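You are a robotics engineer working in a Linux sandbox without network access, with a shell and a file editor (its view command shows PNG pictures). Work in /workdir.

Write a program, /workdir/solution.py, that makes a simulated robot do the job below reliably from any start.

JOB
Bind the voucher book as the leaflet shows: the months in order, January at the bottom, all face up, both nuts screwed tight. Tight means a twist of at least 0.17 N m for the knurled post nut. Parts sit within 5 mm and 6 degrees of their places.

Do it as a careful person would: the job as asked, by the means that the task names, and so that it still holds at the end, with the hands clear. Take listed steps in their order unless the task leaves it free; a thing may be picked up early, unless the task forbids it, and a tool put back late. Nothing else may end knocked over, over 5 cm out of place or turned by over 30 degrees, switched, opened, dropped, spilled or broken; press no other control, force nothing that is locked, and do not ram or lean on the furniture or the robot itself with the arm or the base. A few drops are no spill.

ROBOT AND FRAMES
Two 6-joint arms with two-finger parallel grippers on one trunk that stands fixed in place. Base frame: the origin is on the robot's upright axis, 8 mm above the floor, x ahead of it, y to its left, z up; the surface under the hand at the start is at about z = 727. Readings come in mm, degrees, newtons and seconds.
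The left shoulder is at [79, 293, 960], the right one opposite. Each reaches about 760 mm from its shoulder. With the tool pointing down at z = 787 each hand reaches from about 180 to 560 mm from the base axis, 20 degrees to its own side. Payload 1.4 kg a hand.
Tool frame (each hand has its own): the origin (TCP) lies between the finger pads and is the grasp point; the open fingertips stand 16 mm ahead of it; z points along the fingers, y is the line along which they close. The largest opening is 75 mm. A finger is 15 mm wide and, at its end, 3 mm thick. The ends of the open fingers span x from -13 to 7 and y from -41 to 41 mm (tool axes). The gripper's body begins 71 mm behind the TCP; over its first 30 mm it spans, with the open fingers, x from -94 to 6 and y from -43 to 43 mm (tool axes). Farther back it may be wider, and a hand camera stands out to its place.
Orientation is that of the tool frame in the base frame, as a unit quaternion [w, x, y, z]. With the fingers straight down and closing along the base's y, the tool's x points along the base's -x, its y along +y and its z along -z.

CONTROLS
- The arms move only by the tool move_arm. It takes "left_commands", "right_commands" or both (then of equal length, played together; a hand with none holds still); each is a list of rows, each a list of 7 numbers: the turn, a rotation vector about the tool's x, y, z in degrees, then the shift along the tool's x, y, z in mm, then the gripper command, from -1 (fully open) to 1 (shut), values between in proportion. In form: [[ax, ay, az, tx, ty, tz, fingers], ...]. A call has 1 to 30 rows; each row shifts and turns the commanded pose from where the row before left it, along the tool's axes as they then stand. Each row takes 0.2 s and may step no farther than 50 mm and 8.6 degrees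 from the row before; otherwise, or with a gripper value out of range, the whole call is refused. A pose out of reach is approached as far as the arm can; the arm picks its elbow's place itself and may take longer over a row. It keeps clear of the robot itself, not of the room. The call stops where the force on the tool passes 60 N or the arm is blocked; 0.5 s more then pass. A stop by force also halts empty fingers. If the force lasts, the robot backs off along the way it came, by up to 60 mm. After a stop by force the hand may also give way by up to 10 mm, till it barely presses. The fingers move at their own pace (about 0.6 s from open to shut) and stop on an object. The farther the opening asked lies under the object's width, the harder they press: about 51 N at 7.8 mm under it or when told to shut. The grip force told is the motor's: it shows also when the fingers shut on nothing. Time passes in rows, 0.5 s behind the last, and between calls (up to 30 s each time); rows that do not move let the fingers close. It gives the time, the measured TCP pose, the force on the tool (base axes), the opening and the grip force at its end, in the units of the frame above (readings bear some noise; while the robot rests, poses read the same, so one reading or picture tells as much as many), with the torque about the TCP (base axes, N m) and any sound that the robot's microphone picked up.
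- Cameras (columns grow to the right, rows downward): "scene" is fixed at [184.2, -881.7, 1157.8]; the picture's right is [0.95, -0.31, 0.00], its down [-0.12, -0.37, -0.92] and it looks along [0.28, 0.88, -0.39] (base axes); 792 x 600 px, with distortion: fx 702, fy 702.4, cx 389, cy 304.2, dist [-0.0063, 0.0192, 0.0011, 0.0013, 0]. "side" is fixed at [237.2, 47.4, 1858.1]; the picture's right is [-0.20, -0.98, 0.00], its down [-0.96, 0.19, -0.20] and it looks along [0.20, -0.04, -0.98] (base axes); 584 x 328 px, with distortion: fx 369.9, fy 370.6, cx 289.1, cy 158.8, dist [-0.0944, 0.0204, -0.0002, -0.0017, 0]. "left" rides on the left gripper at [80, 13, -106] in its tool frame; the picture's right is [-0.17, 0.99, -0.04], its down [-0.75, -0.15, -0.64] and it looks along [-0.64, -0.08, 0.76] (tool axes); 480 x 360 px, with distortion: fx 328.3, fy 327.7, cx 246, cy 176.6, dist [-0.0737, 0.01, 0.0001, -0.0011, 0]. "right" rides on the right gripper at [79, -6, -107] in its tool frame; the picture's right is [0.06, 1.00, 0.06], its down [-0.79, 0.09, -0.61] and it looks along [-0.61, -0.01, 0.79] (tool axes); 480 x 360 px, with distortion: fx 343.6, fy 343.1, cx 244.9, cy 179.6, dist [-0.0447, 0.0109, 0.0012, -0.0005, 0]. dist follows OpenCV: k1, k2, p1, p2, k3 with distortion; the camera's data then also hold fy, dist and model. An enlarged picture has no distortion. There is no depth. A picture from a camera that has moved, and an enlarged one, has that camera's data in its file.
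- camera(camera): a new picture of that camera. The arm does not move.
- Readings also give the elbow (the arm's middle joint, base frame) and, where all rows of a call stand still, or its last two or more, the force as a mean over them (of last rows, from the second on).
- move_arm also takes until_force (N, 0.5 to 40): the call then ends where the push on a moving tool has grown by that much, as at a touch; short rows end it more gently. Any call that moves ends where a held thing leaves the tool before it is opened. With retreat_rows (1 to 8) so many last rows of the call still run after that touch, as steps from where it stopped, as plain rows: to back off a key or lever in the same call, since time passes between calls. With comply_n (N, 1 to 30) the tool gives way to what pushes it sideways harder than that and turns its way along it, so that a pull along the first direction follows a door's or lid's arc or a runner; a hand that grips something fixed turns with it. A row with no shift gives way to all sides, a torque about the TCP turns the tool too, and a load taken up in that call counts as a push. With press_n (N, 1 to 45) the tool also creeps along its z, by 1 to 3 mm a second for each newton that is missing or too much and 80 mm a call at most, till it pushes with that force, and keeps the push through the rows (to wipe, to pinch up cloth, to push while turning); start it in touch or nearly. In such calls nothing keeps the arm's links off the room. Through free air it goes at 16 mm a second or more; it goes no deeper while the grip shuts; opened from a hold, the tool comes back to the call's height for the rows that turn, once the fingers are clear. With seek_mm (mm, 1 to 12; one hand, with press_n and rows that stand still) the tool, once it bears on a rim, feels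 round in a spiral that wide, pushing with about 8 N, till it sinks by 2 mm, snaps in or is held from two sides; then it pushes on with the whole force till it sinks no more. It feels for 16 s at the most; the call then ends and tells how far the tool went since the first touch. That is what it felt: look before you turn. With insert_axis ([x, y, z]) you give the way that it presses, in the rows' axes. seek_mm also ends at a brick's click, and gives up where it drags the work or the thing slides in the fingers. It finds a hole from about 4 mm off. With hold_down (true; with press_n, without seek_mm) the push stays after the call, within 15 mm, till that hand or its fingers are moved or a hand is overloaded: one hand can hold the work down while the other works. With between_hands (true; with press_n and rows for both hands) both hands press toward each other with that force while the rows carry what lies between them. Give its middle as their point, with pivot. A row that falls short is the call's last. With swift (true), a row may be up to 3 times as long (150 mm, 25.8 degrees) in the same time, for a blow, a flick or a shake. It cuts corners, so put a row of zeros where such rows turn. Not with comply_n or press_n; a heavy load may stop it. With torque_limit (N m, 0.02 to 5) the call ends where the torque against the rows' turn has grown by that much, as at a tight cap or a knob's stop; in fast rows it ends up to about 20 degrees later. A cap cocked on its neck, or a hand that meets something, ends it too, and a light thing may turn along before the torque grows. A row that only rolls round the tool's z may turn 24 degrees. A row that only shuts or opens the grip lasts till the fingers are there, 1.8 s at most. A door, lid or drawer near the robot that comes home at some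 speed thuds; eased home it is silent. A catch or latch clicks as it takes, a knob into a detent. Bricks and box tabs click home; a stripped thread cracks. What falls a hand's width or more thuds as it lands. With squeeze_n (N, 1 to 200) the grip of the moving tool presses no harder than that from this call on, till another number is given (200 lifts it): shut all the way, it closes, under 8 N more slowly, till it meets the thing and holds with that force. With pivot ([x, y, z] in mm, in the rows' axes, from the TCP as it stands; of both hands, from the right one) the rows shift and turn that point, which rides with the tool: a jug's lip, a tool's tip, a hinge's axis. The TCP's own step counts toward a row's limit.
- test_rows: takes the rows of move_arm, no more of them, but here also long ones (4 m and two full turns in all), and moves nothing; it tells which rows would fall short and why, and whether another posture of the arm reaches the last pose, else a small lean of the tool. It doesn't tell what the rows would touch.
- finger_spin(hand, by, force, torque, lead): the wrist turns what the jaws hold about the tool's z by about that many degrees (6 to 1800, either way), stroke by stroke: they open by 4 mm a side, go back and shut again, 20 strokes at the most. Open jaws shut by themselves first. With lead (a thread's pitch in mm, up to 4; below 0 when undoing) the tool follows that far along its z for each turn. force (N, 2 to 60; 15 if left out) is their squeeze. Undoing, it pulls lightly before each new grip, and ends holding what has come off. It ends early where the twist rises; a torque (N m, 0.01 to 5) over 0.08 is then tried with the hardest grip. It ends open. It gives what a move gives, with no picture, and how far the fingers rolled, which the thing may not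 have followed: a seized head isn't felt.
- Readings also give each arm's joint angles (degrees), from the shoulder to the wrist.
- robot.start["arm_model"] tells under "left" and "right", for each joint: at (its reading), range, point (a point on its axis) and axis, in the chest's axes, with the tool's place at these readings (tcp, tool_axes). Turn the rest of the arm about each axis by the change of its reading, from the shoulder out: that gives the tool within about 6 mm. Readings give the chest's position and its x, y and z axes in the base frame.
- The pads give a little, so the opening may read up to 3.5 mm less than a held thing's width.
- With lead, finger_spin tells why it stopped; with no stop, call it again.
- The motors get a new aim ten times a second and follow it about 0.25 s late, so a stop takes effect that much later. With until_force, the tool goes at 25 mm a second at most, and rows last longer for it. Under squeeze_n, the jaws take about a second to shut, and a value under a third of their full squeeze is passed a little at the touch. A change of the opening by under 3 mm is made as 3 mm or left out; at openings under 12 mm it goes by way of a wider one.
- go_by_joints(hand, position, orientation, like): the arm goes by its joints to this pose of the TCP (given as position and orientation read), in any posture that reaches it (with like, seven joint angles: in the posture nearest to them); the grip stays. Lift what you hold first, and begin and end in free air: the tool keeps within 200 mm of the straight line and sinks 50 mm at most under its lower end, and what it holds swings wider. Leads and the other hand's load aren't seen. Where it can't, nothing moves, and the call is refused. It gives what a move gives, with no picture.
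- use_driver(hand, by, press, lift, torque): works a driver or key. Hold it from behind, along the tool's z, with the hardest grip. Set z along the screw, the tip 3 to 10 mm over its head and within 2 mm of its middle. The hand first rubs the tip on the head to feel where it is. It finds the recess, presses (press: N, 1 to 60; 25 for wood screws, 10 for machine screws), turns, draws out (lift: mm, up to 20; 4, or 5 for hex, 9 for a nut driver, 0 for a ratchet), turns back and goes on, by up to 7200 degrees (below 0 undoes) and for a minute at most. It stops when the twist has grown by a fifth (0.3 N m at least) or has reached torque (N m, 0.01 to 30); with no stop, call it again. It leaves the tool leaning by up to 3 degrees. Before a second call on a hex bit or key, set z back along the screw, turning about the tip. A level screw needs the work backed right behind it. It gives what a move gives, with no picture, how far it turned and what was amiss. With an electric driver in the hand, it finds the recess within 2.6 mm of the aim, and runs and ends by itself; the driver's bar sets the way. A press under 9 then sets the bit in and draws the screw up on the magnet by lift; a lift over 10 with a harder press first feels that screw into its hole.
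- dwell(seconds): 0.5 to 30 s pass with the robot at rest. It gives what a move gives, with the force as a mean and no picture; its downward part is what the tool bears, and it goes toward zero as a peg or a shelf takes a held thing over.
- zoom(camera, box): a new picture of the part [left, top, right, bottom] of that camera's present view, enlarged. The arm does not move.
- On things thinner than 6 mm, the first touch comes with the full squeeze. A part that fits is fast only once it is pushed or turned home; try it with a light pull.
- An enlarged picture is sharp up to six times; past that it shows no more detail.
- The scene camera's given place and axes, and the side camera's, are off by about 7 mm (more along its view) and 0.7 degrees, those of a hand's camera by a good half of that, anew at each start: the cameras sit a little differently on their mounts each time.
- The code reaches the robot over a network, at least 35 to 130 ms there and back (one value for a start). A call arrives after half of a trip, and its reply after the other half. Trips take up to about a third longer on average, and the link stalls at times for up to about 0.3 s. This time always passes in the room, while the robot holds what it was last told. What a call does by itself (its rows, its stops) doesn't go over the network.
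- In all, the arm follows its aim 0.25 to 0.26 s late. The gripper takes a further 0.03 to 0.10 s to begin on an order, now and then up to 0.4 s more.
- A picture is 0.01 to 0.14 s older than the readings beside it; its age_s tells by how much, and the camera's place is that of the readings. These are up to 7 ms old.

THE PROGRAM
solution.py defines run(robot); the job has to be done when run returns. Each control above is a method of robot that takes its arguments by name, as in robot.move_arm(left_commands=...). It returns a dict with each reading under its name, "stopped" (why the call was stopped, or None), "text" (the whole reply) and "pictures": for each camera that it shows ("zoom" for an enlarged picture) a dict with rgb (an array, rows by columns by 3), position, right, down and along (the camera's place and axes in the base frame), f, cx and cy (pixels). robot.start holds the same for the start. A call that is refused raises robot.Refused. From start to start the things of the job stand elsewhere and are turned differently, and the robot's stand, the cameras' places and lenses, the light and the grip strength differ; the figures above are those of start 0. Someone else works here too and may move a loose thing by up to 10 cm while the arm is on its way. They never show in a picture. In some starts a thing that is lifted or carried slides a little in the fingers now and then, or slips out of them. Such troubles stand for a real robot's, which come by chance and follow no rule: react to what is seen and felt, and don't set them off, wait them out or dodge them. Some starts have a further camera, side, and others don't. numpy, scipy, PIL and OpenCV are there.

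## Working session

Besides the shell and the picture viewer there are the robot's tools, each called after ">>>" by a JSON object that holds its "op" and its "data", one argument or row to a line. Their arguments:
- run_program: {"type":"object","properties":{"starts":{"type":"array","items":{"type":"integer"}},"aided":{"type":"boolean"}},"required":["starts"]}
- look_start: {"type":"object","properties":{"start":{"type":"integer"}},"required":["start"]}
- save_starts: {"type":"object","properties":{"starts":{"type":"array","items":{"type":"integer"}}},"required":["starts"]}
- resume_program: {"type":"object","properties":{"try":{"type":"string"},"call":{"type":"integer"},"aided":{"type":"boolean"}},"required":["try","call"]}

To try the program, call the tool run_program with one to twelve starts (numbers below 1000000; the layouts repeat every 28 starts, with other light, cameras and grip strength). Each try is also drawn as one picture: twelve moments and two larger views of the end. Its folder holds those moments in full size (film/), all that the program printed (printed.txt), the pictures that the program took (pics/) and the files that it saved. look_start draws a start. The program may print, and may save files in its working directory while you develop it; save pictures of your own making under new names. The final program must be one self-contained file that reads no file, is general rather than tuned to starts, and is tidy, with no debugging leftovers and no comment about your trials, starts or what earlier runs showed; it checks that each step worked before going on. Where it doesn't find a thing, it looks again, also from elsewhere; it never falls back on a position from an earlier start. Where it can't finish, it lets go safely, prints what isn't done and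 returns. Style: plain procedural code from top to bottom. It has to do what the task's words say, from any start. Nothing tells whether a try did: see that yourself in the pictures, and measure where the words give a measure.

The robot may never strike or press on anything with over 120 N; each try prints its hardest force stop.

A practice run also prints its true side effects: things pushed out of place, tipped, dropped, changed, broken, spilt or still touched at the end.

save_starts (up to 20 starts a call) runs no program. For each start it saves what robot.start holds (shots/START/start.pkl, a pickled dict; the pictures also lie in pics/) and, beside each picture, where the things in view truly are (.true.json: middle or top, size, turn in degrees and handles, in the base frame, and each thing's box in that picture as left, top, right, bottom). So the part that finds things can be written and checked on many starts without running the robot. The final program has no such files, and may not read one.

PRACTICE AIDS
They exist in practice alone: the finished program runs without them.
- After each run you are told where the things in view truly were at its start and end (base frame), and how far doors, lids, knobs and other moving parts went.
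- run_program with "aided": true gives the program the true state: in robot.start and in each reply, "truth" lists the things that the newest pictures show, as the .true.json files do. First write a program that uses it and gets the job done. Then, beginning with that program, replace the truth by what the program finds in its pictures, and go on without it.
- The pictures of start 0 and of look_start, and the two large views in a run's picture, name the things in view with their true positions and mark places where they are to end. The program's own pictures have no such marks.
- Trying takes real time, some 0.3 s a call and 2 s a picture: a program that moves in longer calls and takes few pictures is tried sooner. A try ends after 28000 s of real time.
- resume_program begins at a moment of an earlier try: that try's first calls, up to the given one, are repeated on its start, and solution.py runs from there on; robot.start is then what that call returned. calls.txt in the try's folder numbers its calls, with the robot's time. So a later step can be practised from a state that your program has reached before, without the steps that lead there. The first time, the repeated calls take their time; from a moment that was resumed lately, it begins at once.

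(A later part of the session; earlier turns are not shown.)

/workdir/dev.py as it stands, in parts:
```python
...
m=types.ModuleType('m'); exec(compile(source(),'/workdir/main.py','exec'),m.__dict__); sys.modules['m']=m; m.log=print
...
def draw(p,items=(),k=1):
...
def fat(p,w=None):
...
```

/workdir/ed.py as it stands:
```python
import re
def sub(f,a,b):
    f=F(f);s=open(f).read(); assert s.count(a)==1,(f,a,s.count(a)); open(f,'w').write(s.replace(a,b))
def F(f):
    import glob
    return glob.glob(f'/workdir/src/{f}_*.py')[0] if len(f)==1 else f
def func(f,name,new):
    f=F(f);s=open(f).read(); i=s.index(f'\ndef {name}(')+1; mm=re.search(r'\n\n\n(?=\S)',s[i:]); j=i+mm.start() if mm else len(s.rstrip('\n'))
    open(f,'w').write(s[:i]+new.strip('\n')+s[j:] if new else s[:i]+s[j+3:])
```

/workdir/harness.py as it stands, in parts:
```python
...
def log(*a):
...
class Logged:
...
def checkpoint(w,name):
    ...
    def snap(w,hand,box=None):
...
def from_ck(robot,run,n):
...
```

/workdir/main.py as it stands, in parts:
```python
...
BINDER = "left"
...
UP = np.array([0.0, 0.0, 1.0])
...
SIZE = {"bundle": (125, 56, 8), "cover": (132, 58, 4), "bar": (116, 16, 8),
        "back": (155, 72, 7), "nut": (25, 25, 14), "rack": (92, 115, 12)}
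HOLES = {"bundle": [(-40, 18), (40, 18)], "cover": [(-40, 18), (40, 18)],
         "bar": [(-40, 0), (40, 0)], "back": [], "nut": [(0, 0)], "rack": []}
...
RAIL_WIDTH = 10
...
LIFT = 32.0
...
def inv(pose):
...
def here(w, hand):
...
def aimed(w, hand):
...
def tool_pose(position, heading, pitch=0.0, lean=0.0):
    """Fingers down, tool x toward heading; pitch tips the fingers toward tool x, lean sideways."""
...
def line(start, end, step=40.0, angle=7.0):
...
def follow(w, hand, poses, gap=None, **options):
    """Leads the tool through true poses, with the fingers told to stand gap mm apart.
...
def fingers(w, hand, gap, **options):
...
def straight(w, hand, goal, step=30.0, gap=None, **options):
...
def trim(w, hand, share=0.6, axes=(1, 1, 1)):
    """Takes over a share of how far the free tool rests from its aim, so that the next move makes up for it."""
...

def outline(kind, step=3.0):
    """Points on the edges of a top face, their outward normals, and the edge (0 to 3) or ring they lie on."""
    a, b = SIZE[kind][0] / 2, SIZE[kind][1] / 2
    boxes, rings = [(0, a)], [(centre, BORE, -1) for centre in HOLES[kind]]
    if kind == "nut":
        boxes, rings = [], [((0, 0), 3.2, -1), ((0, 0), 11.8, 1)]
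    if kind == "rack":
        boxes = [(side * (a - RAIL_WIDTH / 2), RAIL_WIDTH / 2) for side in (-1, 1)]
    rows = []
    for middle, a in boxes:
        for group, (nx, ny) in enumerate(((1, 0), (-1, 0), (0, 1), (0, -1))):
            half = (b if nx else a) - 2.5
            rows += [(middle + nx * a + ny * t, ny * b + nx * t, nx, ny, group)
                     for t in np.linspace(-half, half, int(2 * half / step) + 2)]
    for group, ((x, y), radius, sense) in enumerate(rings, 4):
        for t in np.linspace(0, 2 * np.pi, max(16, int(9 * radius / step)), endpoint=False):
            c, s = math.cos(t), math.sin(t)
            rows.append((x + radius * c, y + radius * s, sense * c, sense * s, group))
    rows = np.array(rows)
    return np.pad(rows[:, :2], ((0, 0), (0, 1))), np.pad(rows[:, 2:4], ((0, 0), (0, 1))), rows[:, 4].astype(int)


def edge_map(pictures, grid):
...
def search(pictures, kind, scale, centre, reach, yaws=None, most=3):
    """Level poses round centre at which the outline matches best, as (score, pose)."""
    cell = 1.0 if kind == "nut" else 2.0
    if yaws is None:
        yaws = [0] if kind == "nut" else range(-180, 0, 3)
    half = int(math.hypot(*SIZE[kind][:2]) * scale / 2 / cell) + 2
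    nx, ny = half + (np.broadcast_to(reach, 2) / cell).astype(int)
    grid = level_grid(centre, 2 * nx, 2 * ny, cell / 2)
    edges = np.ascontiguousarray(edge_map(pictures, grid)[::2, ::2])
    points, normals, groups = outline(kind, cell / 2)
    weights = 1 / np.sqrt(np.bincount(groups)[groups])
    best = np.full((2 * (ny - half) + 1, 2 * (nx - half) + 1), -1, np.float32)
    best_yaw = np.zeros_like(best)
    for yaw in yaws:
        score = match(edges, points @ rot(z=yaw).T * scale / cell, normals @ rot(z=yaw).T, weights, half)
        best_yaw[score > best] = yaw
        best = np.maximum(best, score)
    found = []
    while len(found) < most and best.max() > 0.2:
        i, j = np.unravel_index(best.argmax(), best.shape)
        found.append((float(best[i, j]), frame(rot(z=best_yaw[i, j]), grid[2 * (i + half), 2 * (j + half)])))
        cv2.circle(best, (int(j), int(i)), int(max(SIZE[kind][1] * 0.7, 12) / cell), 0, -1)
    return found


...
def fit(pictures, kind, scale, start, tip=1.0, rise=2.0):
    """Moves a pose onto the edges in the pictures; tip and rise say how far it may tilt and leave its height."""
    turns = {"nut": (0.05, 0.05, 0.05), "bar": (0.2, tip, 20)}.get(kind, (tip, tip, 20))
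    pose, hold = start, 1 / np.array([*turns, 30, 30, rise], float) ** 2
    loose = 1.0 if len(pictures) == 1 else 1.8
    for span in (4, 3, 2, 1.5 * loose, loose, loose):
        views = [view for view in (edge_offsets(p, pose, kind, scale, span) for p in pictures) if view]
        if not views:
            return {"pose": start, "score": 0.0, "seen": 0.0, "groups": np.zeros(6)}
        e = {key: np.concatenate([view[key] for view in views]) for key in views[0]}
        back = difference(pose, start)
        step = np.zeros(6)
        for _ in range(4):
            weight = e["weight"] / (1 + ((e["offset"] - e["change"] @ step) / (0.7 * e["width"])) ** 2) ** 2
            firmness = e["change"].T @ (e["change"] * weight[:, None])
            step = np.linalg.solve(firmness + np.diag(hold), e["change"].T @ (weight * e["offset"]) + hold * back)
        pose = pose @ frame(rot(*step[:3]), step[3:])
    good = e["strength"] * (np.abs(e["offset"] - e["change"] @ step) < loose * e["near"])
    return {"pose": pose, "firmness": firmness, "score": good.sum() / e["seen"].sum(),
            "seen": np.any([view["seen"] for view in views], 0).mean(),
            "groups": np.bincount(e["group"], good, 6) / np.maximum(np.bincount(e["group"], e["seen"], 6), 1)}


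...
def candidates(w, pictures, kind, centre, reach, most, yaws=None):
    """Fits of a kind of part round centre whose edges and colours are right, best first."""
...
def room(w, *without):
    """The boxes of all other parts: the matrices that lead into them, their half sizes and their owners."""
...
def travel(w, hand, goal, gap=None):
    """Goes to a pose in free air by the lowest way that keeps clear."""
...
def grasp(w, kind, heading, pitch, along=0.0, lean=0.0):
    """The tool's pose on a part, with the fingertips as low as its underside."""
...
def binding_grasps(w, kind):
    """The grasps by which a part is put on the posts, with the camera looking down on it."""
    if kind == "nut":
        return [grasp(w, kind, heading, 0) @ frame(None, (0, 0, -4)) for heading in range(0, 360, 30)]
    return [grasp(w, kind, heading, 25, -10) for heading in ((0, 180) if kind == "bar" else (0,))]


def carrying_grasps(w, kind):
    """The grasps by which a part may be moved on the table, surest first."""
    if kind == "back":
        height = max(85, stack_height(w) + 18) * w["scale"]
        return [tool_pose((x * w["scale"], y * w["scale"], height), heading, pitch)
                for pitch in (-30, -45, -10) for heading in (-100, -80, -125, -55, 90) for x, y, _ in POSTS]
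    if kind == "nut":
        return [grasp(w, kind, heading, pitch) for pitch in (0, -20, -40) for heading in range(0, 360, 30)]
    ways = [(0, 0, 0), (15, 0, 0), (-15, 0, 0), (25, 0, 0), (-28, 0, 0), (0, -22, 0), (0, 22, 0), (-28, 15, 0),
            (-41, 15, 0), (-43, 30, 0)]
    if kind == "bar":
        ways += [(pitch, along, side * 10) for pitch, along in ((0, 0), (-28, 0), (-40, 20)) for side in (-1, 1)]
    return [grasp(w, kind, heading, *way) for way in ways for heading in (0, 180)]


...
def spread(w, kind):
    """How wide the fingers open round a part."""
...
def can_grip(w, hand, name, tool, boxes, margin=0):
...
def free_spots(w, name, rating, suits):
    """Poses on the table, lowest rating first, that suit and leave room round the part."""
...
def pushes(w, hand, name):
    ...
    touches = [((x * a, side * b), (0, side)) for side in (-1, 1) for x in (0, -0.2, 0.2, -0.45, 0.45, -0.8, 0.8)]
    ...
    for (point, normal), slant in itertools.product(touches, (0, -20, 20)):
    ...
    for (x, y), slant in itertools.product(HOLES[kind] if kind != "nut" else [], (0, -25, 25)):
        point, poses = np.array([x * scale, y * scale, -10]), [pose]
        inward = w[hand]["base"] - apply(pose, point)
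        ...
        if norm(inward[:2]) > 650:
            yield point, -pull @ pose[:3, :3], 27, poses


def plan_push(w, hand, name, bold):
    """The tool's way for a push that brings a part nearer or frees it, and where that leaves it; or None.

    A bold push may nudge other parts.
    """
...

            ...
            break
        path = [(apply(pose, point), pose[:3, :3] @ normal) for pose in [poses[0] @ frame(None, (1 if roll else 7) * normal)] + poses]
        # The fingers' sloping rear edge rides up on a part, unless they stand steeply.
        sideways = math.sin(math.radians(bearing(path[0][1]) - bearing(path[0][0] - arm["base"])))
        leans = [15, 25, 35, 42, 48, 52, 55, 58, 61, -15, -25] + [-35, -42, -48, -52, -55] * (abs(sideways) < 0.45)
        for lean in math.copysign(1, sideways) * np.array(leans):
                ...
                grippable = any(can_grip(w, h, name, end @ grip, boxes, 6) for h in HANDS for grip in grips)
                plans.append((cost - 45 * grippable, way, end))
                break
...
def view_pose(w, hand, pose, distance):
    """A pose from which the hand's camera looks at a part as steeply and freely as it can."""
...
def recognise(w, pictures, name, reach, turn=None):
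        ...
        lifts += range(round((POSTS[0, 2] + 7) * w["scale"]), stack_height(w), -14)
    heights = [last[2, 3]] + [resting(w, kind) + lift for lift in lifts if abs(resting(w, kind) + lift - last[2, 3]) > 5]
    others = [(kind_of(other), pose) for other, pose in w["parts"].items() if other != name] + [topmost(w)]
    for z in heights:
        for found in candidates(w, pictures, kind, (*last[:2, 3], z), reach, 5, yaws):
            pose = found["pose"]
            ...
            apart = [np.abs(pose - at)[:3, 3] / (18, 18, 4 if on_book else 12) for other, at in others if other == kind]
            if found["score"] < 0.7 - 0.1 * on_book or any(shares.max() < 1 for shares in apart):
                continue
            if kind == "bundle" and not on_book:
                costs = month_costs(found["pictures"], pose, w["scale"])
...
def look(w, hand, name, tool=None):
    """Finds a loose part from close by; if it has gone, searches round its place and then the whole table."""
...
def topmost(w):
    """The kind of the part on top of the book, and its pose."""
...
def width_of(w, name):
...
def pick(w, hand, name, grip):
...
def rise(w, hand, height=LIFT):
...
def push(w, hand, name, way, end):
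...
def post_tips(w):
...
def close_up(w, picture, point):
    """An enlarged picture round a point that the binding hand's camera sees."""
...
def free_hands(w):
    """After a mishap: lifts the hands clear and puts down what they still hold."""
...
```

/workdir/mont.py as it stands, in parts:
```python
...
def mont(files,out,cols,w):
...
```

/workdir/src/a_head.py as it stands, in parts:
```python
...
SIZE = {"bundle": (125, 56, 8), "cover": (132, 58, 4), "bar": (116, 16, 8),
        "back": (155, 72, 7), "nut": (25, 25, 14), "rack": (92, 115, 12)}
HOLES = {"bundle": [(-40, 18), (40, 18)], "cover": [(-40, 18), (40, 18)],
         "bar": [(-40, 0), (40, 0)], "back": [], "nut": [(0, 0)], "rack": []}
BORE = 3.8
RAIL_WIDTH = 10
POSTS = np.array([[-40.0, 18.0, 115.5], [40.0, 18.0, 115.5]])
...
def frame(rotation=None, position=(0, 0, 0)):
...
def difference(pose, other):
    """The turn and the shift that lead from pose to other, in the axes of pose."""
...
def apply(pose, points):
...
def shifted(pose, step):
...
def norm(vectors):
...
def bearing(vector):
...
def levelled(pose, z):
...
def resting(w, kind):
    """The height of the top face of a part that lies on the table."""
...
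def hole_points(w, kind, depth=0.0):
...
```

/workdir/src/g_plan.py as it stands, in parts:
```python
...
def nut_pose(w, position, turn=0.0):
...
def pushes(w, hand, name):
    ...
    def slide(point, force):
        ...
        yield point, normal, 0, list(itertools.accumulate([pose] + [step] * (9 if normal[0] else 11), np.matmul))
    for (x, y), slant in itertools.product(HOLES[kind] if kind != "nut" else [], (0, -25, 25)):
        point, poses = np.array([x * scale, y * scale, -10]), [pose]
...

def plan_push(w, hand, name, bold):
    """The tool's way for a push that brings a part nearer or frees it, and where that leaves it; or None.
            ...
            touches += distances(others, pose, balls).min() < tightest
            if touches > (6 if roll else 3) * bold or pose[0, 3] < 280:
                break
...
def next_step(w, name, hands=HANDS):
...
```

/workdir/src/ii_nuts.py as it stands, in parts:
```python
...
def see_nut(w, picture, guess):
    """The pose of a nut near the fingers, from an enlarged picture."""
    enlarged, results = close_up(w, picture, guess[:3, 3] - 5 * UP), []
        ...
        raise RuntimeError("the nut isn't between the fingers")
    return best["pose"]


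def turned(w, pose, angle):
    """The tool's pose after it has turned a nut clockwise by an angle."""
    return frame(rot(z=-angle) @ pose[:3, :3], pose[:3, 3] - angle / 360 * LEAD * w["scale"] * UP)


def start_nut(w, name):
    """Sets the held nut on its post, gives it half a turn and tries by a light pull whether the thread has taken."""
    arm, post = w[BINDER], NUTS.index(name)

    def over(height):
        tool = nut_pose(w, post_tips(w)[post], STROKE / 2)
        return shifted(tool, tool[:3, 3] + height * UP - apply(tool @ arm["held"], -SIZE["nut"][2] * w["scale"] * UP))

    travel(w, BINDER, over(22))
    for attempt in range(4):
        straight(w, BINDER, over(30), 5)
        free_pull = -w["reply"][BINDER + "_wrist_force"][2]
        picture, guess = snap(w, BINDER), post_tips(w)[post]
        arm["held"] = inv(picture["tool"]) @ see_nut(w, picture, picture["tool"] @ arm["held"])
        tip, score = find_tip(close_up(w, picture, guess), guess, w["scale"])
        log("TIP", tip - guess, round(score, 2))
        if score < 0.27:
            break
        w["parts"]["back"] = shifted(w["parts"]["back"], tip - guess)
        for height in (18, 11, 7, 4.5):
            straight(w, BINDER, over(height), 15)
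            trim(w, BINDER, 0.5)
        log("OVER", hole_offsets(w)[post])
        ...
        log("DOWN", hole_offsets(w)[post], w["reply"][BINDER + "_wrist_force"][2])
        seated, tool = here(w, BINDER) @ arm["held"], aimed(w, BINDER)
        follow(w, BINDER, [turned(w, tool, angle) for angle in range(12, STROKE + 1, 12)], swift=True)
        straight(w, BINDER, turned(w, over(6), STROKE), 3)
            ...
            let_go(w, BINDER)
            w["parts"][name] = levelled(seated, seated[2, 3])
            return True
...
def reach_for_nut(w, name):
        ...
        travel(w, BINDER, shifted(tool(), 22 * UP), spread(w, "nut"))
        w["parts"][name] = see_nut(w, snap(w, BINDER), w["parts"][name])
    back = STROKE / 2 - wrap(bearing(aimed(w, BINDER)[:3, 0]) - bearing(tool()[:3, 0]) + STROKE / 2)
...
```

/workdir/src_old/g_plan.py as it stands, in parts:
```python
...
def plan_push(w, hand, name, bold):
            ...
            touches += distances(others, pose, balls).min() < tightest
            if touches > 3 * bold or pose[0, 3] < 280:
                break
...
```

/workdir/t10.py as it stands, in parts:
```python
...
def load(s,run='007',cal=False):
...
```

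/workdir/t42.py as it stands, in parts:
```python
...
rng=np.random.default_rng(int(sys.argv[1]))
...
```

```bash
cd /workdir && python - <<'E'
from ed import *
sub('g','pose[:3, :3], 27, poses','pose[:3, :3], 33, poses')
sub('g','np.array([x * scale, y * scale, -10])','np.array([x * scale, y * scale, -2])')
sub('g','frame(None, (1 if roll else 7) * normal)','frame(None, (0 if roll else 7) * normal)')
sub('g','55, 58, 61, -15, -25]','55, 58, 60, -15, -25]')
sub('g','plans.append((cost - 45 * grippable, way, end))','plans.append((cost - 45 * grippable, way, end, 20 if roll else 2))')
sub('g','''    """The tool's way for a push that brings a part nearer or frees it, and where that leaves it; or None.

    A bold push may nudge other parts.''','''    """A push that brings a part nearer or frees it, or None.

    It is given by the tool's way, the part's pose after it, and how far below that way the soft arm is to aim.
    A bold push may nudge other parts.''')
func('i','push','''def push(w, hand, name, way, end, press):
    fingers(w, hand, 0, squeeze_n=200)
    travel(w, hand, shifted(way[0], LIFT * UP))
    straight(w, hand, shifted(way[0], 14 * UP))
    trim(w, hand)
    w["parts"][name] = end
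    straight(w, hand, shifted(way[0], -press * UP), 6)
    for pose in way[1:]:
        straight(w, hand, shifted(pose, -press * UP), 6)
        trim(w, hand, 0.3, (1, 1, 0))
    straight(w, hand, shifted(way[-1], 0.5 * (way[-2] - way[-1])[:3, 3] + 6 * UP))
    rise(w, hand)
    trim(w, hand)
''')
E
python dev.py; ./R 038_start16 148 February
```

```text
(no output)
```

>>> {"op": "resume_program", "data": {
  "try": "038_start16",
  "call": 148
}}

```text
start 16: the program ran to its end; ended at 454 s after 119 calls; force stops 0; side effects: none; picture: runs/039_start16/film.png
truly, at the start (base frame, mm): voucher book back middle [516.0, -92.0, 791.0], turned -94.0 degrees; january receipt bundle middle [481.0, -271.0, 734.0], turned -100.0 degrees; february receipt bundle middle [784.0, 162.0, 734.0], turned -100.0 degrees; march receipt bundle middle [257.0, -397.0, 734.0], turned -96.0 degrees; april receipt bundle middle [572.0, 98.0, 734.0], turned -116.0 degrees; may receipt bundle middle [538.0, -490.0, 734.0], turned -111.0 degrees; june receipt bundle middle [404.0, 309.0, 734.0], turned -73.0 degrees; july receipt bundle middle [339.0, -236.0, 734.0], turned -91.0 degrees; august receipt bundle middle [670.0, 80.0, 734.0], turned -104.0 degrees; september receipt bundle middle [401.0, 111.0, 734.0], turned -109.0 degrees; october receipt bundle middle [365.0, -449.0, 734.0], turned -125.0 degrees; november receipt bundle middle [542.0, 287.0, 734.0], turned -105.0 degrees; december receipt bundle middle [616.0, -239.0, 734.0], turned -113.0 degrees; voucher book cover middle [614.0, -65.0, 744.0], turned -102.0 degrees; clamp bar middle [681.0, -68.0, 746.0], turned -95.0 degrees; knurled post nut middle [449.0, -73.0, 737.0], turned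 -125.0 degrees
truly, at the end (base frame, mm): voucher book back middle [336.0, 168.0, 791.0], turned -122.0 degrees; january receipt bundle middle [340.0, 169.0, 741.0], turned -123.0 degrees; february receipt bundle middle [341.0, 168.0, 749.0], turned -122.0 degrees; march receipt bundle middle [257.0, -397.0, 734.0], turned -96.0 degrees; april receipt bundle middle [572.0, 98.0, 734.0], turned -116.0 degrees; may receipt bundle middle [538.0, -490.0, 734.0], turned -111.0 degrees; june receipt bundle middle [404.0, 309.0, 734.0], turned -73.0 degrees; july receipt bundle middle [339.0, -236.0, 734.0], turned -91.0 degrees; august receipt bundle middle [670.0, 80.0, 734.0], turned -104.0 degrees; september receipt bundle middle [401.0, 111.0, 734.0], turned -109.0 degrees; october receipt bundle middle [365.0, -449.0, 734.0], turned -125.0 degrees; november receipt bundle middle [542.0, 287.0, 734.0], turned -105.0 degrees; december receipt bundle middle [616.0, -239.0, 734.0], turned -113.0 degrees; voucher book cover middle [614.0, -65.0, 744.0], turned -102.0 degrees; clamp bar middle [681.0, -68.0, 746.0], turned -95.0 degrees; knurled post nut middle [449.0, -73.0, 737.0], turned -125.0 degrees
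```

```bash
cd /workdir && ./S | grep -v HELD;  W=110 ./L | sed -n '1,20p' | grep -v "gap=7"
```

```text
CK 148 February 20
SEEN February 0.86 [0.48 1.08 -13.56 -0.09 10. -2.51]
STEP February push left
CK 169 February 47
SEEN February 0.95 [0.59 1.13 -36.17 69.6 -24.18 -1.82]
SEEN February 0.95 [-0.12 -0.14 0.46 -2.77 1.37 -0.92]
STEP February push left
CK 188 February 70
SEEN February 0.95 [0.41 1.01 -24.9 50.72 -11.36 -1.98]
SEEN February 0.96 [-0.22 -0.48 0.02 -4.67 -3.39 0.43]
STEP February drag left
GRIP February left 54.5 0.2 [0.95 -0.57 -2.13] -0.74
GRIP AGAIN 54.2 0.0
MISHAP the fingers missed February
CK 200 February 84
SEEN February 0.85 [0.37 0.35 0.04 6.66 5.63 -0.53]
STEP February push left
CK 216 February 105
SEEN February 0.87 [0.26 1.11 -17.84 36.11 -10.79 -1.48]
SEEN February 0.94 [-0.1 -0.04 0.26 -1.34 1.08 -1.48]
STEP February drag left
GRIP February left 55.7 6.2 [2.25 -0.85 -0.8 ] -0.66
CK 228 February 121
SEEN February 0.97 [0.28 1.24 0.37 8.09 0.83 -1.87]
STEP February carry left
GRIP February left 55.7 7.2 [1.27 -0.97 -1.85] -0.66
CK 240 February 140
SEEN February 0.99 [-0.19 0.04 0.76 2.01 -0.01 -1.08]
SEEN April 0.97 [-0.55 0.91 0.72 0.46 -3.04 1.59]
STEP February bind left
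GRIP February left 55.7 6.6 [-0.61 -0.21 0.56] 0.42
TIPS [0.32 0. -0.48 -0.8 ] [0.68 0.82] 81.1
OVER [-0.03 -0.55 1.99 -0.37 -0.34 1.95]
DOWN [-0.58 -0.12 -4.58 -1.27 0.3 -4.37]
DEEP [-0.66 0.18 -13.36 -1.2 0.51 -13.33]
SEEN February 0.92 [0.04 -0.03 -0.08 -0.52 0.28 0.6 ]
HEIGHTS [0.61 0.65]
CK 267 end 179
CK 148 February 20
SEEN February 0.86 [ 0.48 1.08 -13.56 -0.09 10. -2.51]
STEP February push left
 #152 t=284.0 l n=3 {'squeeze_n': 200} p=[740.8, 104.5, 825.0] F=[-1.05, 0.31, 0.59]  gap=0.0 grip=44.1 
 #153 t=286.4 l n=9 p=[775.8, 164.8, 804.1] F=[-8.7, 1.1, 1.8]  gap=0.0 grip=43.8 
 #154 t=287.2 l n=1 p=[776.2, 163.4, 786.4] F=[-7.0, 1.8, 2.8]  gap=0.0 grip=44.1 
 #155 t=288.9 l n=6 p=[785.5, 164.6, 769.0] F=[0.2, 0.0, 5.1]  gap=0.0 grip=44.0 
 #156 t=289.7 l n=1 p=[785.5, 164.5, 768.8] F=[0.69, -0.76, 5.27]  gap=0.0 grip=44.1 
 #157 t=290.9 l n=3 p=[774.6, 164.4, 769.1] F=[6.6, 0.0, 1.8]  gap=0.0 grip=43.8 
 #158 t=292.1 l n=3 p=[764.5, 167.0, 769.0] F=[6.2, -1.6, 2.2]  gap=0.0 grip=44.0 
 #159 t=293.1 l n=2 p=[752.7, 169.7, 769.6] F=[7.0, -2.5, 0.8]  gap=0.0 grip=43.8 
 #160 t=294.1 l n=2 p=[743.3, 172.4, 769.4] F=[4.1, -2.4, 1.4]  gap=0.0 grip=43.9 
 #161 t=295.0 l n=2 p=[731.9, 178.4, 768.8] F=[4.1, -1.1, 2.1]  gap=0.0 grip=44.1 
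 #162 t=296.0 l n=2 p=[721.2, 181.9, 765.5] F=[4.2, -0.9, 1.6]  gap=0.0 grip=43.4 
 #163 t=297.0 l n=2 p=[710.6, 184.9, 761.8] F=[6.4, -0.4, -0.3]  gap=0.0 grip=44.2 
 #164 t=298.0 l n=2 p=[702.1, 188.0, 761.2] F=[5.5, -1.9, -0.4]  gap=0.0 grip=43.7 
 #165 t=298.9 l n=2 p=[692.9, 190.9, 761.3] F=[4.1, -2.0, -0.1]  gap=0.0 grip=43.9 
 #166 t=299.9 l n=2 p=[683.9, 193.7, 761.2] F=[5.4, -0.4, 0.2]  gap=0.0 grip=43.9 
```

```bash
cd /workdir && python - <<'E'
from ed import *
s=open('src/g_plan.py').read()
a=s.index('    for (x, y), slant in itertools.product(HOLES');b=s.index('def plan_push')
s=s[:a]+'''    for point in hole_points(w, kind, 0.25):
        inward = (w[hand]["base"] - apply(pose, point)) * (1, 1, 0) @ pose[:3, :3]
        if norm(inward) > 660 and kind != "nut":
            step = slide(point, inward / norm(inward))
            yield point, -inward / norm(inward), 33, [pose, pose @ step, pose @ step @ step]


'''+s[b:]
open('src/g_plan.py','w').write(s)
sub('g','if touches > (6 if roll else 3) * bold or','if touches > 3 * bold or')
sub('g','20 if roll else 2','14 if roll else 2')
E
python dev.py; (python t42.py 2 > b.out &) ; cat > solution.py <<'F'
import sys; sys.path.insert(0,'/workdir')
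from harness import *
def run(robot):
    w=from_ck(robot,'023_start7',839);H='left';R=w['robot'];name='first nut';rng=np.random.default_rng(0)
    for k in range(16):
        try:
            g=m.next_step(w,name)[3][0]
            if k==0:
                m.look(w,H,name,m.shifted(w['parts'][name]@g,55*m.UP));off=w['parts'][name][:2,3]-R.raw['nut']['centre'][:2];log('OFF',off)
            m.pick(w,H,name,g)
            m.travel(w,H,m.nut_pose(w,np.array([480,270,w['table']+rng.uniform(70,190)]),rng.uniform(-60,60)))
            w[H]['load']=None
            m.straight(w,H,m.shifted(m.aimed(w,H),(0,20,0)),7,gap=45)
        except RuntimeError as e:
            log('MISHAP',e);w[H]['load']=None;m.fingers(w,H,45);m.rise(w,H)
        m.travel(w,H,m.view_pose(w,H,m.frame(None,(480,280,w['table'])),300),75);m.snap(w,H)
        t=R.raw['nut'];log('LIES',R.n,t['n'],t['centre'],t['tilt'],t['size'])
        w['parts'][name]=m.frame(None,(*(t['centre'][:2]+off),m.resting(w,'nut')))
        m.travel(w,H,m.view_pose(w,H,w['parts'][name],195),75);p=m.snap(w,H);m.close_up(w,p,w['parts'][name][:3,3])
        checkpoint(w,k)
        c=m.candidates(w,[p],'nut',w['parts'][name][:3,3],25,3)
        if c: w['parts'][name]=m.levelled(c[0]['pose'],m.resting(w,'nut'))
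F
```

```text
(no output)
```

>>> {"op": "resume_program", "data": {
  "try": "023_start7",
  "call": 839,
  "aided": true
}}

```text
start 7: the program ran to its end; ended at 1747 s after 193 calls; force stops 0; side effects: book nut0 was dropped, not set down; picture: runs/040_start7/film.png
truly, at the start (base frame, mm): voucher book back middle [535.0, 57.0, 791.0], turned -82.0 degrees; january receipt bundle middle [569.0, -100.0, 734.0], turned -85.0 degrees; february receipt bundle middle [709.0, 413.0, 734.0], turned -69.0 degrees; march receipt bundle middle [420.0, -309.0, 734.0], turned -111.0 degrees; april receipt bundle middle [536.0, 267.0, 734.0], turned -83.0 degrees; may receipt bundle middle [682.0, -269.0, 734.0], turned -57.0 degrees; june receipt bundle middle [379.0, 456.0, 734.0], turned -62.0 degrees; july receipt bundle middle [427.0, -116.0, 734.0], turned -73.0 degrees; august receipt bundle middle [623.0, 295.0, 734.0], turned -83.0 degrees; september receipt bundle middle [399.0, 272.0, 734.0], turned -93.0 degrees; october receipt bundle middle [577.0, -302.0, 734.0], turned -81.0 degrees; november receipt bundle middle [536.0, 465.0, 734.0], turned -91.0 degrees; december receipt bundle middle [681.0, -89.0, 734.0], turned -84.0 degrees; voucher book cover middle [632.0, 103.0, 744.0], turned 90.0 degrees; clamp bar middle [710.0, 83.0, 740.0], turned 100.0 degrees; knurled post nut middle [397.0, 13.0, 737.0], turned -75.0 degrees
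truly, at the end (base frame, mm): voucher book back middle [294.0, 113.0, 791.0], turned -122.0 degrees; january receipt bundle middle [295.0, 114.0, 741.0], turned -122.0 degrees; february receipt bundle middle [297.0, 114.0, 749.0], turned -122.0 degrees; march receipt bundle middle [296.0, 111.0, 757.0], turned -121.0 degrees; april receipt bundle middle [294.0, 113.0, 765.0], turned -121.0 degrees; may receipt bundle middle [297.0, 114.0, 772.0], turned -121.0 degrees; june receipt bundle middle [297.0, 112.0, 780.0], turned -121.0 degrees; july receipt bundle middle [294.0, 115.0, 788.0], turned -121.0 degrees; august receipt bundle middle [296.0, 114.0, 796.0], turned -122.0 degrees; september receipt bundle middle [297.0, 111.0, 804.0], turned -122.0 degrees; october receipt bundle middle [295.0, 114.0, 812.0], turned -122.0 degrees; november receipt bundle middle [296.0, 114.0, 819.0], turned -122.0 degrees; december receipt bundle middle [296.0, 113.0, 827.0], turned -122.0 degrees; voucher book cover middle [295.0, 116.0, 833.0], turned -122.0 degrees; clamp bar middle [309.0, 105.0, 839.0], turned 59.0 degrees; knurled post nut middle [472.0, 256.0, 737.0], turned -165.0 degrees
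```

```bash
cd /workdir && ./S | grep -v "CK\|GRIP"; cat b.out; ./P '040*' $(grep "zoom" runs/040*/log.txt | sed 's/ *#\([0-9]*\).*/\1/' | tr '\n' ',' | sed 's/,$//') 8 230
```

```text
SEEN first nut 0.86 [0. 0. 0. -0.93 1.77 0.5 ]
OFF [10.78 9.36]
 #848 t=1492.7 move_arm l n=3 p=[470.3, 281.2, 875.3] F=[3.7, -0.2, -0.2] M=[-0.02, 0.02, 0.03] gap=45.2 grip=0.1 {'heard': 'thud'}
LIES 850 850 [481.0, 256.0, 737.0] 0 [25.0, 25.0, 14.0]
LIES 862 862 [472.0, 261.0, 737.0] 0 [25.0, 25.0, 14.0]
 #872 t=1524.1 move_arm l n=3 p=[473.1, 279.6, 899.0] F=[-2.2, 0.7, -1.0] M=[0.02, -0.03, 0.02] gap=45.0 grip=0.1 {'heard': 'thud'}
LIES 874 874 [470.0, 259.0, 737.0] 0 [25.0, 25.0, 14.0]
 #884 t=1541.6 move_arm l n=3 p=[472.4, 279.5, 874.2] F=[4.5, -0.7, 0.3] M=[-0.01, -0.02, 0.0] gap=44.6 grip=0.1 {'heard': 'thud'}
LIES 886 886 [474.0, 260.0, 737.0] 0 [25.0, 25.0, 14.0]
 #896 t=1560.8 move_arm l n=3 p=[472.7, 278.6, 866.6] F=[-0.9, -0.6, -1.0] M=[0.02, 0.0, 0.02] gap=45.3 grip=0.0 {'heard': 'thud'}
LIES 898 898 [473.0, 258.0, 737.0] 0 [25.0, 25.0, 14.0]
MISHAP the fingers missed first nut
LIES 909 909 [455.0, 354.0, 737.0] 0 [25.0, 25.0, 14.0]
 #919 t=1595.0 move_arm l n=3 p=[469.6, 282.1, 898.3] F=[3.1, -1.9, -0.3] M=[0.0, -0.04, -0.01] gap=45.5 grip=0.1 {'heard': 'thud'}
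LIES 921 921 [472.0, 258.0, 737.0] 0 [25.0, 25.0, 14.0]
 #931 t=1610.8 move_arm l n=3 p=[468.6, 282.6, 903.1] F=[3.7, -0.5, 1.1] M=[-0.03, 0.03, 0.02] gap=44.6 grip=0.1 {'heard': 'thud'}
LIES 933 933 [472.0, 260.0, 737.0] 0 [25.0, 25.0, 14.0]
 #943 t=1626.2 move_arm l n=3 p=[470.2, 281.3, 888.6] F=[3.2, -0.2, 0.3] M=[0.01, 0.04, 0.01] gap=45.4 grip=0.1 {'heard': 'thud'}
LIES 945 945 [472.0, 261.0, 737.0] 0 [25.0, 25.0, 14.0]
 #955 t=1642.0 move_arm l n=3 p=[471.8, 278.5, 904.7] F=[4.1, -0.4, 0.0] M=[0.01, 0.0, 0.02] gap=45.4 grip=0.0 {'heard': 'thud'}
LIES 957 957 [471.0, 259.0, 737.0] 0 [25.0, 25.0, 14.0]
LIES 969 969 [472.0, 260.0, 737.0] 0 [25.0, 25.0, 14.0]
LIES 981 981 [475.0, 262.0, 737.0] 0 [25.0, 25.0, 14.0]
 #991 t=1689.2 move_arm l n=3 p=[472.2, 280.6, 880.7] F=[4.5, -0.3, 0.5] M=[0.05, -0.06, 0.0] gap=45.4 grip=0.1 {'heard': 'thud'}
LIES 993 993 [474.0, 264.0, 737.0] 0 [25.0, 25.0, 14.0]
 #1003 t=1706.1 move_arm l n=3 p=[470.7, 280.5, 874.7] F=[3.1, -1.0, -0.3] M=[-0.01, 0.04, -0.02] gap=45.3 grip=0.0 {'heard': 'thud'}
LIES 1005 1005 [473.0, 262.0, 737.0] 0 [25.0, 25.0, 14.0]
 #1015 t=1722.7 move_arm l n=3 p=[474.6, 280.6, 921.6] F=[-5.1, 0.1, -1.2] M=[0.01, -0.03, -0.01] gap=45.1 grip=0.1 {'heard': 'thud'}
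LIES 1017 1017 [473.0, 261.0, 737.0] 0 [25.0, 25.0, 14.0]
 #1027 t=1740.3 move_arm l n=3 p=[472.1, 279.6, 882.9] F=[3.5, 0.1, 0.0] M=[0.0, -0.04, 0.0] gap=45.0 grip=0.1 {'heard': 'thud'}
LIES 1029 1029 [472.0, 256.0, 737.0] 0 [25.0, 25.0, 14.0]
16 R728/-108: p736/-123 p728/-131 p719/-140 p696/177 carry
6 R731/-116: p745/-149 p730/175 p726/171 p722/171 p721/173 p705/166 p661/168 carry(Apr) push(Aug) carry
0 R744/-67: p758/-27 look
19 R732/-115: p742/-141 p731/-152 p713/174 d667/175 carry
16 R736/-84: p745/-36 p734/-27 p723/-12 p701/11 p666/-18 p638/-17 p634/-8 carry
6 R729/-62: p746/-29 p733/4 p724/13 p724/7 p721/7 p704/14 p681/-5 p662/-5 carry(Apr) push(Aug) push(Aug) carry
0 R742/-121: p756/-164 p745/-173 p733/178 d705/177 p691/163 carry
19 R745/-77: p757/-23 p749/1 p736/7 p720/15 d636/12 carry
16 R727/-125: p717/-139 p702/173 d612/173 carry
6 R728/-124: p742/-150 p733/172 p731/168 p714/163 p706/165 p670/165 p661/169 carry(Apr) push(Aug) carry
0 R732/-113: p745/-140 p737/-147 p724/-178 p709/173 p685/151 p687/163 carry
19 R733/-109: p742/-144 p737/-152 p730/-178 d655/-176 carry
```

View /workdir/v/a.jpg

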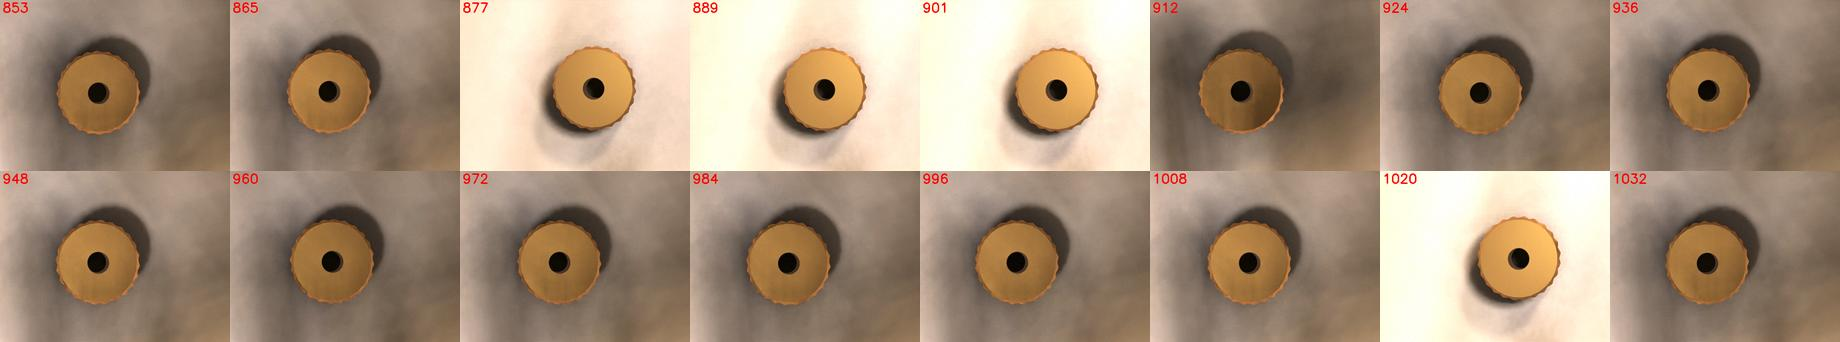

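```bash
cd /workdir && python - <<'E'
from ed import *
sub('a','''"nut": (25, 25, 14), "rack": (92, 115, 12)}''','''"nut": (25, 25, 14), "overturned": (25, 25, 14), "rack": (92, 115, 12)}''')
sub('a','''BORE = 3.8
''','''NUT_RINGS = {"nut": ((3.2, 0, -1), (11.8, 0, 1)), "overturned": ((3.6, 0, -1), (6.8, 0, 1), (11.8, -4.5, 1))}
BORE = 3.8
''')
func('c','outline','''def outline(kind, step=3.0):
    """Points on the edges of a top face, their outward normals, and the edge (0 to 3) or ring they lie on."""
    a, b = SIZE[kind][0] / 2, SIZE[kind][1] / 2
    if kind in NUT_RINGS:
        boxes, rings = [], [((0, 0), *ring) for ring in NUT_RINGS[kind]]
    elif kind == "rack":
        boxes, rings = [(side * (a - RAIL_WIDTH / 2), RAIL_WIDTH / 2) for side in (-1, 1)], []
    else:
        boxes, rings = [(0, a)], [(centre, BORE, 0, -1) for centre in HOLES[kind]]
    rows = []
    for middle, a in boxes:
        for group, (nx, ny) in enumerate(((1, 0), (-1, 0), (0, 1), (0, -1))):
            half = (b if nx else a) - 2.5
            rows += [(middle + nx * a + ny * t, ny * b + nx * t, 0, nx, ny, 0, group)
                     for t in np.linspace(-half, half, int(2 * half / step) + 2)]
    for group, ((x, y), radius, z, sense) in enumerate(rings, 4):
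        for t in np.linspace(0, 2 * np.pi, max(16, int(9 * radius / step)), endpoint=False):
            c, s = math.cos(t), math.sin(t)
            rows.append((x + radius * c, y + radius * s, z, sense * c, sense * s, 0, group))
    rows = np.array(rows)
    return rows[:, :3], rows[:, 3:6], rows[:, 6].astype(int)
''')
sub('c','''    turns = {"nut": (0.05, 0.05, 0.05), "bar": (0.2, tip, 20)}.get(kind, (tip, tip, 20))''','''    turns = (0.05,) * 3 if kind in NUT_RINGS else (0.2 if kind == "bar" else tip, tip, 20)''')
E
grep -n '"rack"' src/*.py | cut -c1-170; python dev.py; cat > t43.py <<'E'
from dev import *
from m import *
w=pickle.load(open('runs/032_start7/ck934.pkl','rb'));ims=[]
for run,n in (('032',953),('032',969),('032',1025),('033',851),('033',867),('033',883)):
    fs=sorted(int(os.path.basename(f)[:-4]) for f in glob.glob(f'runs/{run}*/p/*.pkl'))
    for k in fs:
        p=pickle.load(open(glob.glob(f'runs/{run}*/p/{k}.pkl')[0],'rb'))
        if k>=n and p['f']>600: break
    p=fat(p,w);g=levelled(p['tool']@frame(None,(0,0,4)),apply(p['tool'],(0,0,4))[2]);o=[]
    for kind in NUT_RINGS:
        best=None
        for step in ((0,0,0),(0,0,3),(0,0,-3)):
            r={'pose':shifted(g,step)}
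            for _ in range(2): r=fit([p],kind,w['scale'],r['pose'],1,1.5)
            if not best or r['score']>best['score']: best=r
        print(run,k,kind,round(best['score'],2),best['groups'][4:],(inv(p['tool'])@best['pose'])[:3,3]);o.append((kind,w['scale'],best['pose'],(0,255,0) if kind=='nut' else (0,0,255)))
    ims.append(draw(p,o))
mont(ims,'v/a.jpg',3,480)
E
python t43.py
```

```text
src/a_head.py:29:        "back": (155, 72, 7), "nut": (25, 25, 14), "overturned": (25, 25, 14), "rack": (92, 115, 12)}
src/a_head.py:31:         "bar": [(-40, 0), (40, 0)], "back": [], "nut": [(0, 0)], "rack": []}
src/c_vision.py:98:    elif kind == "rack":
src/e_parts.py:60:               for name, pose in parts.items() if name != "rack")
src/e_parts.py:72:    on_rack = (0, SIZE["rack"][2] * scale)
src/e_parts.py:92:            pose = levelled(parts[name], resting(w, "rack"))
src/f_room.py:12:    if name == "rack":
src/g_plan.py:155:    pose, rack = w["parts"][name], w["parts"].get("rack")
src/g_plan.py:166:        rack = w["parts"]["rack"]
src/g_plan.py:200:    others = room(w, name, "rack") if racked else boxes
src/g_plan.py:204:        rests = racked and apply(inv(w["parts"]["rack"]), pose[:3, 3])[1] > -43 * w["scale"]
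src/g_plan.py:205:        return levelled(pose, resting(w, kind) + rests * SIZE["rack"][2] * w["scale"])
src/j_run.py:15:        w["parts"]["rack"] = rack
032 953 nut 0.77 [0.48 1.  ] [0.15 0.11 8.21]
032 953 overturned 0.74 [0.74 0.5  1.  ] [0.72 0.2  3.08]
032 969 nut 0.75 [0.41 0.91] [-2.93  1.29  4.08]
032 969 overturned 0.7 [0.62 0.4  0.91] [-2.78  1.35 -0.51]
032 1025 nut 0.74 [0.43 0.88] [0.72 0.33 4.67]
032 1025 overturned 0.75 [0.76 0.45 0.91] [ 1.11  0.38 -0.25]
033 851 nut 0.9 [0.98 0.83] [2.19 0.62 2.53]
033 851 overturned 0.6 [0.98 0.33 0.57] [-8.72 -1.45 16.1 ]
033 867 nut 0.97 [0.95 0.99] [-2.89  0.27  2.43]
033 867 overturned 0.55 [0.41 0.46 0.84] [ 21.17   5.6  -27.67]
033 883 nut 0.97 [0.95 0.99] [-0.28  0.46  4.51]
033 883 overturned 0.53 [0.42 0.2  0.94] [-0.37  0.46  0.17]
```

View /workdir/v/a.jpg

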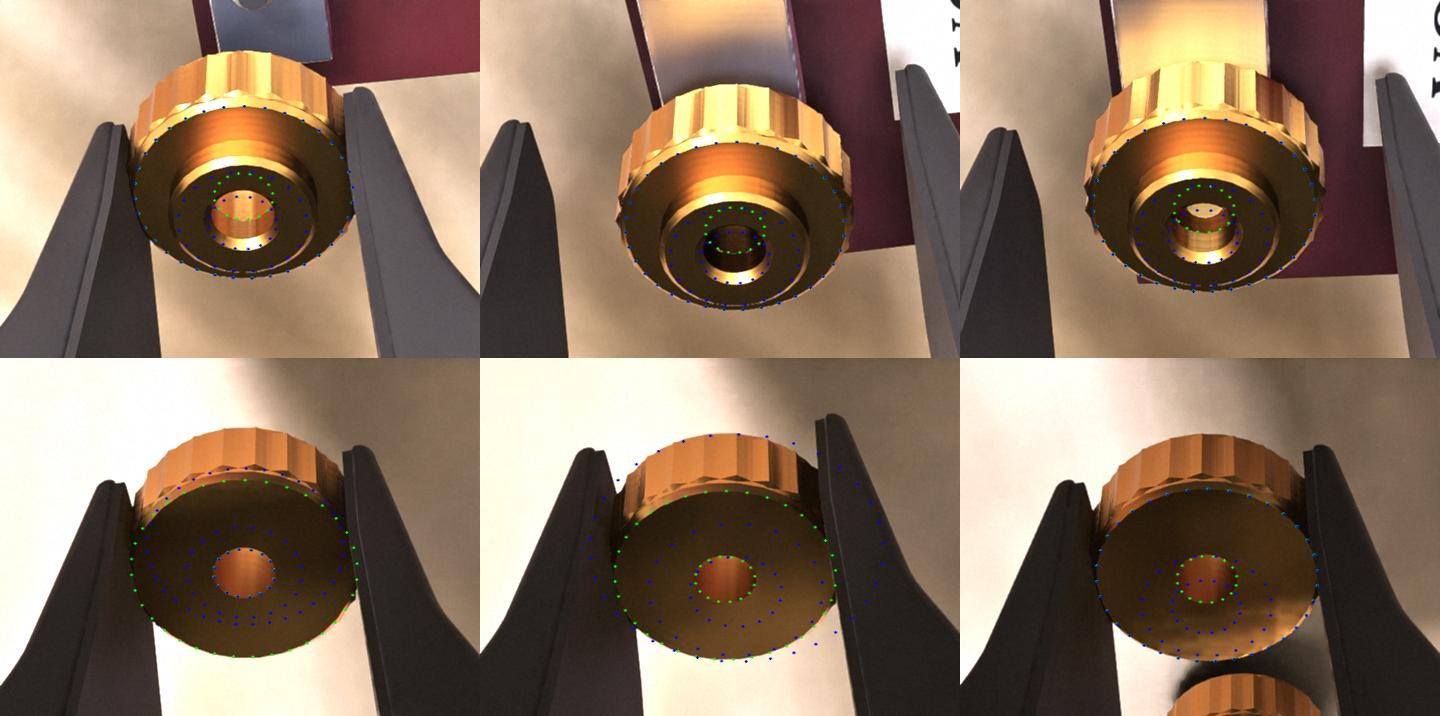

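```bash
cd /workdir && python - <<'E'
from ed import *
sub('a',''' "overturned": (25, 25, 14),''','')
sub('a','''NUT_RINGS = {"nut": ((3.2, 0, -1), (11.8, 0, 1)), "overturned": ((3.6, 0, -1), (6.8, 0, 1), (11.8, -4.5, 1))}
''','')
sub('a',''', "nut": [(0, 0)], "rack": []}''',''', "nut": [(0, 0)]}''')
func('c','outline','''def outline(kind, step=3.0):
    """Points on the edges of a top face, their outward normals, and the edge (0 to 3) or ring they lie on."""
    a, b = SIZE[kind][0] / 2, SIZE[kind][1] / 2
    sides, rings = ((1, 0), (-1, 0), (0, 1), (0, -1)), [(centre, BORE, -1) for centre in HOLES[kind]]
    if kind == "nut":
        sides, rings = (), [((0, 0), 3.2, -1), ((0, 0), 11.8, 1)]
    rows = []
    for group, (nx, ny) in enumerate(sides):
        half = (b if nx else a) - 2.5
        rows += [(nx * a + ny * t, ny * b + nx * t, 0, nx, ny, 0, group)
                 for t in np.linspace(-half, half, int(2 * half / step) + 2)]
    for group, ((x, y), radius, sense) in enumerate(rings, 4):
        for t in np.linspace(0, 2 * np.pi, max(16, int(9 * radius / step)), endpoint=False):
            c, s = math.cos(t), math.sin(t)
            rows.append((x + radius * c, y + radius * s, 0, sense * c, sense * s, 0, group))
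    rows = np.array(rows)
    return rows[:, :3], rows[:, 3:6], rows[:, 6].astype(int)
''')
sub('c','if kind in NUT_RINGS else','if kind == "nut" else')
sub('g','grasp(w, kind, heading, 0) @ frame(None, (0, 0, -4))','grasp(w, kind, heading, 0) @ frame(None, (0, 0, -2))')
sub('g','for pitch in (0, -20, -40) for heading','for pitch in (0, -20, 25, -40) for heading')
sub('h','''    heights = [last[2, 3]] + [resting(w, kind) + lift for lift in lifts if abs(resting(w, kind) + lift - last[2, 3]) > 5]
''','''    heights = [last[2, 3]] + [resting(w, kind) + lift for lift in lifts if abs(resting(w, kind) + lift - last[2, 3]) > 5]
    if kind == "nut":
        heights = [resting(w, kind), topmost(w)[1][2, 3] + (SIZE[kind][2] - SIZE["bar"][2]) * w["scale"]]
''')
sub('h','''            if found["score"] < 0.7 - 0.1 * on_book or any(shares.max() < 1 for shares in apart):
                continue
''','''            if found["score"] < (0.6 if on_book or kind == "nut" else 0.7) or any(shares.max() < 1 for shares in apart):
                continue
            if pose[2, 3] > w["table"] + 45 and not on_book:
                continue
''')
s=open('src/ii_nuts.py').read()
s=s.replace('''    """The pose of a nut near the fingers, from an enlarged picture."""''','''    """The fit of a nut near the fingers, in an enlarged picture."""''').replace('''    return best["pose"]
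''','''    return best


def held_upright(w):
    """Whether the held nut has its collar down; if not, the mouth of its bore lies over the plane of its rim."""
    picture = snap(w, BINDER)
    bore, rim = see_nut(w, picture, picture["tool"] @ w[BINDER]["held"])["groups"][4:]
    return bore > 0.72 * rim


def turn_over(w, name):
    """Takes the held nut to a free spot and rolls it over there, gripping it anew while it stands on its rim."""
    boxes, now = room(w, name), aimed(w, BINDER)

    def tool(spot, pitch, height):
        return tool_pose((*spot[:2, 3], w["table"] + height), bearing(spot[:3, 0]), pitch) @ frame(None, (0, 0, -9))

    spot = next(free_spots(w, name, lambda spot: norm(difference(now, tool(spot, 0, 0))) + abs(spot[0, 3] - 480),
                           lambda spot: all(can_grip(w, BINDER, name, tool(spot, pitch, 9), boxes, 8) for pitch in (30, 0, -47))))
    travel(w, BINDER, tool(spot, 0, LIFT + 9))
    straight(w, BINDER, tool(spot, 0, 8), 8)
    w["parts"][name], w[BINDER]["load"] = spot, None
    for before, after in ((8, 12.5), (12, 11)):
        fingers(w, BINDER, width_of(w, name) + 8)
        straight(w, BINDER, tool(spot, 30, before))
        fingers(w, BINDER, 0)
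        follow(w, BINDER, line(tool(spot, 30, 22), tool(spot, -47, 22)) + [tool(spot, -47, after)])
    fingers(w, BINDER, spread(w, "nut"))
    rise(w, BINDER)
''')
s=s.replace('picture["tool"] @ arm["held"])\n        tip','picture["tool"] @ arm["held"])["pose"]\n        tip')
s=s.replace('see_nut(w, snap(w, BINDER), w["parts"][name])','see_nut(w, snap(w, BINDER), w["parts"][name])["pose"]')
s=s.replace('''    travel(w, BINDER, over(22))
''','''    if not held_upright(w):
        turn_over(w, name)
        return False
    travel(w, BINDER, over(22))
''')
s=s.replace('''        seated, tool = here(w, BINDER) @ arm["held"], aimed(w, BINDER)
''','''        tool = aimed(w, BINDER)
''').replace('levelled(seated, seated[2, 3])','frame(None, post_tips(w)[post] + (SIZE["nut"][2] - 2.5) * w["scale"] * UP)')
open('src/ii_nuts.py','w').write(s)
E
python dev.py; cat > solution.py <<'F'
import sys; sys.path.insert(0,'/workdir')
from harness import *
def run(robot):
    w=from_ck(robot,'023_start7',839);H='left';R=w['robot'];name='first nut'
    for k in range(10):
        try:
            g=m.next_step(w,name)[3][0]
            m.look(w,H,name,m.shifted(w['parts'][name]@g,55*m.UP))
            t=R.raw['nut'];log('LIES',R.n,t['n'],t['centre'],t['tilt'],t['size']);checkpoint(w,k)
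            m.pick(w,H,name,m.next_step(w,name)[3][0])
            log('UPRIGHT',m.held_upright(w))
            m.turn_over(w,name)
        except RuntimeError as e:
            log('MISHAP',e);t=R.raw['nut'];log('LIES',R.n,t['n'],t['centre'],t['tilt'],t['size']);m.free_hands(w)
            if 'where' in str(e): break
F
```

```text
(no output)
```

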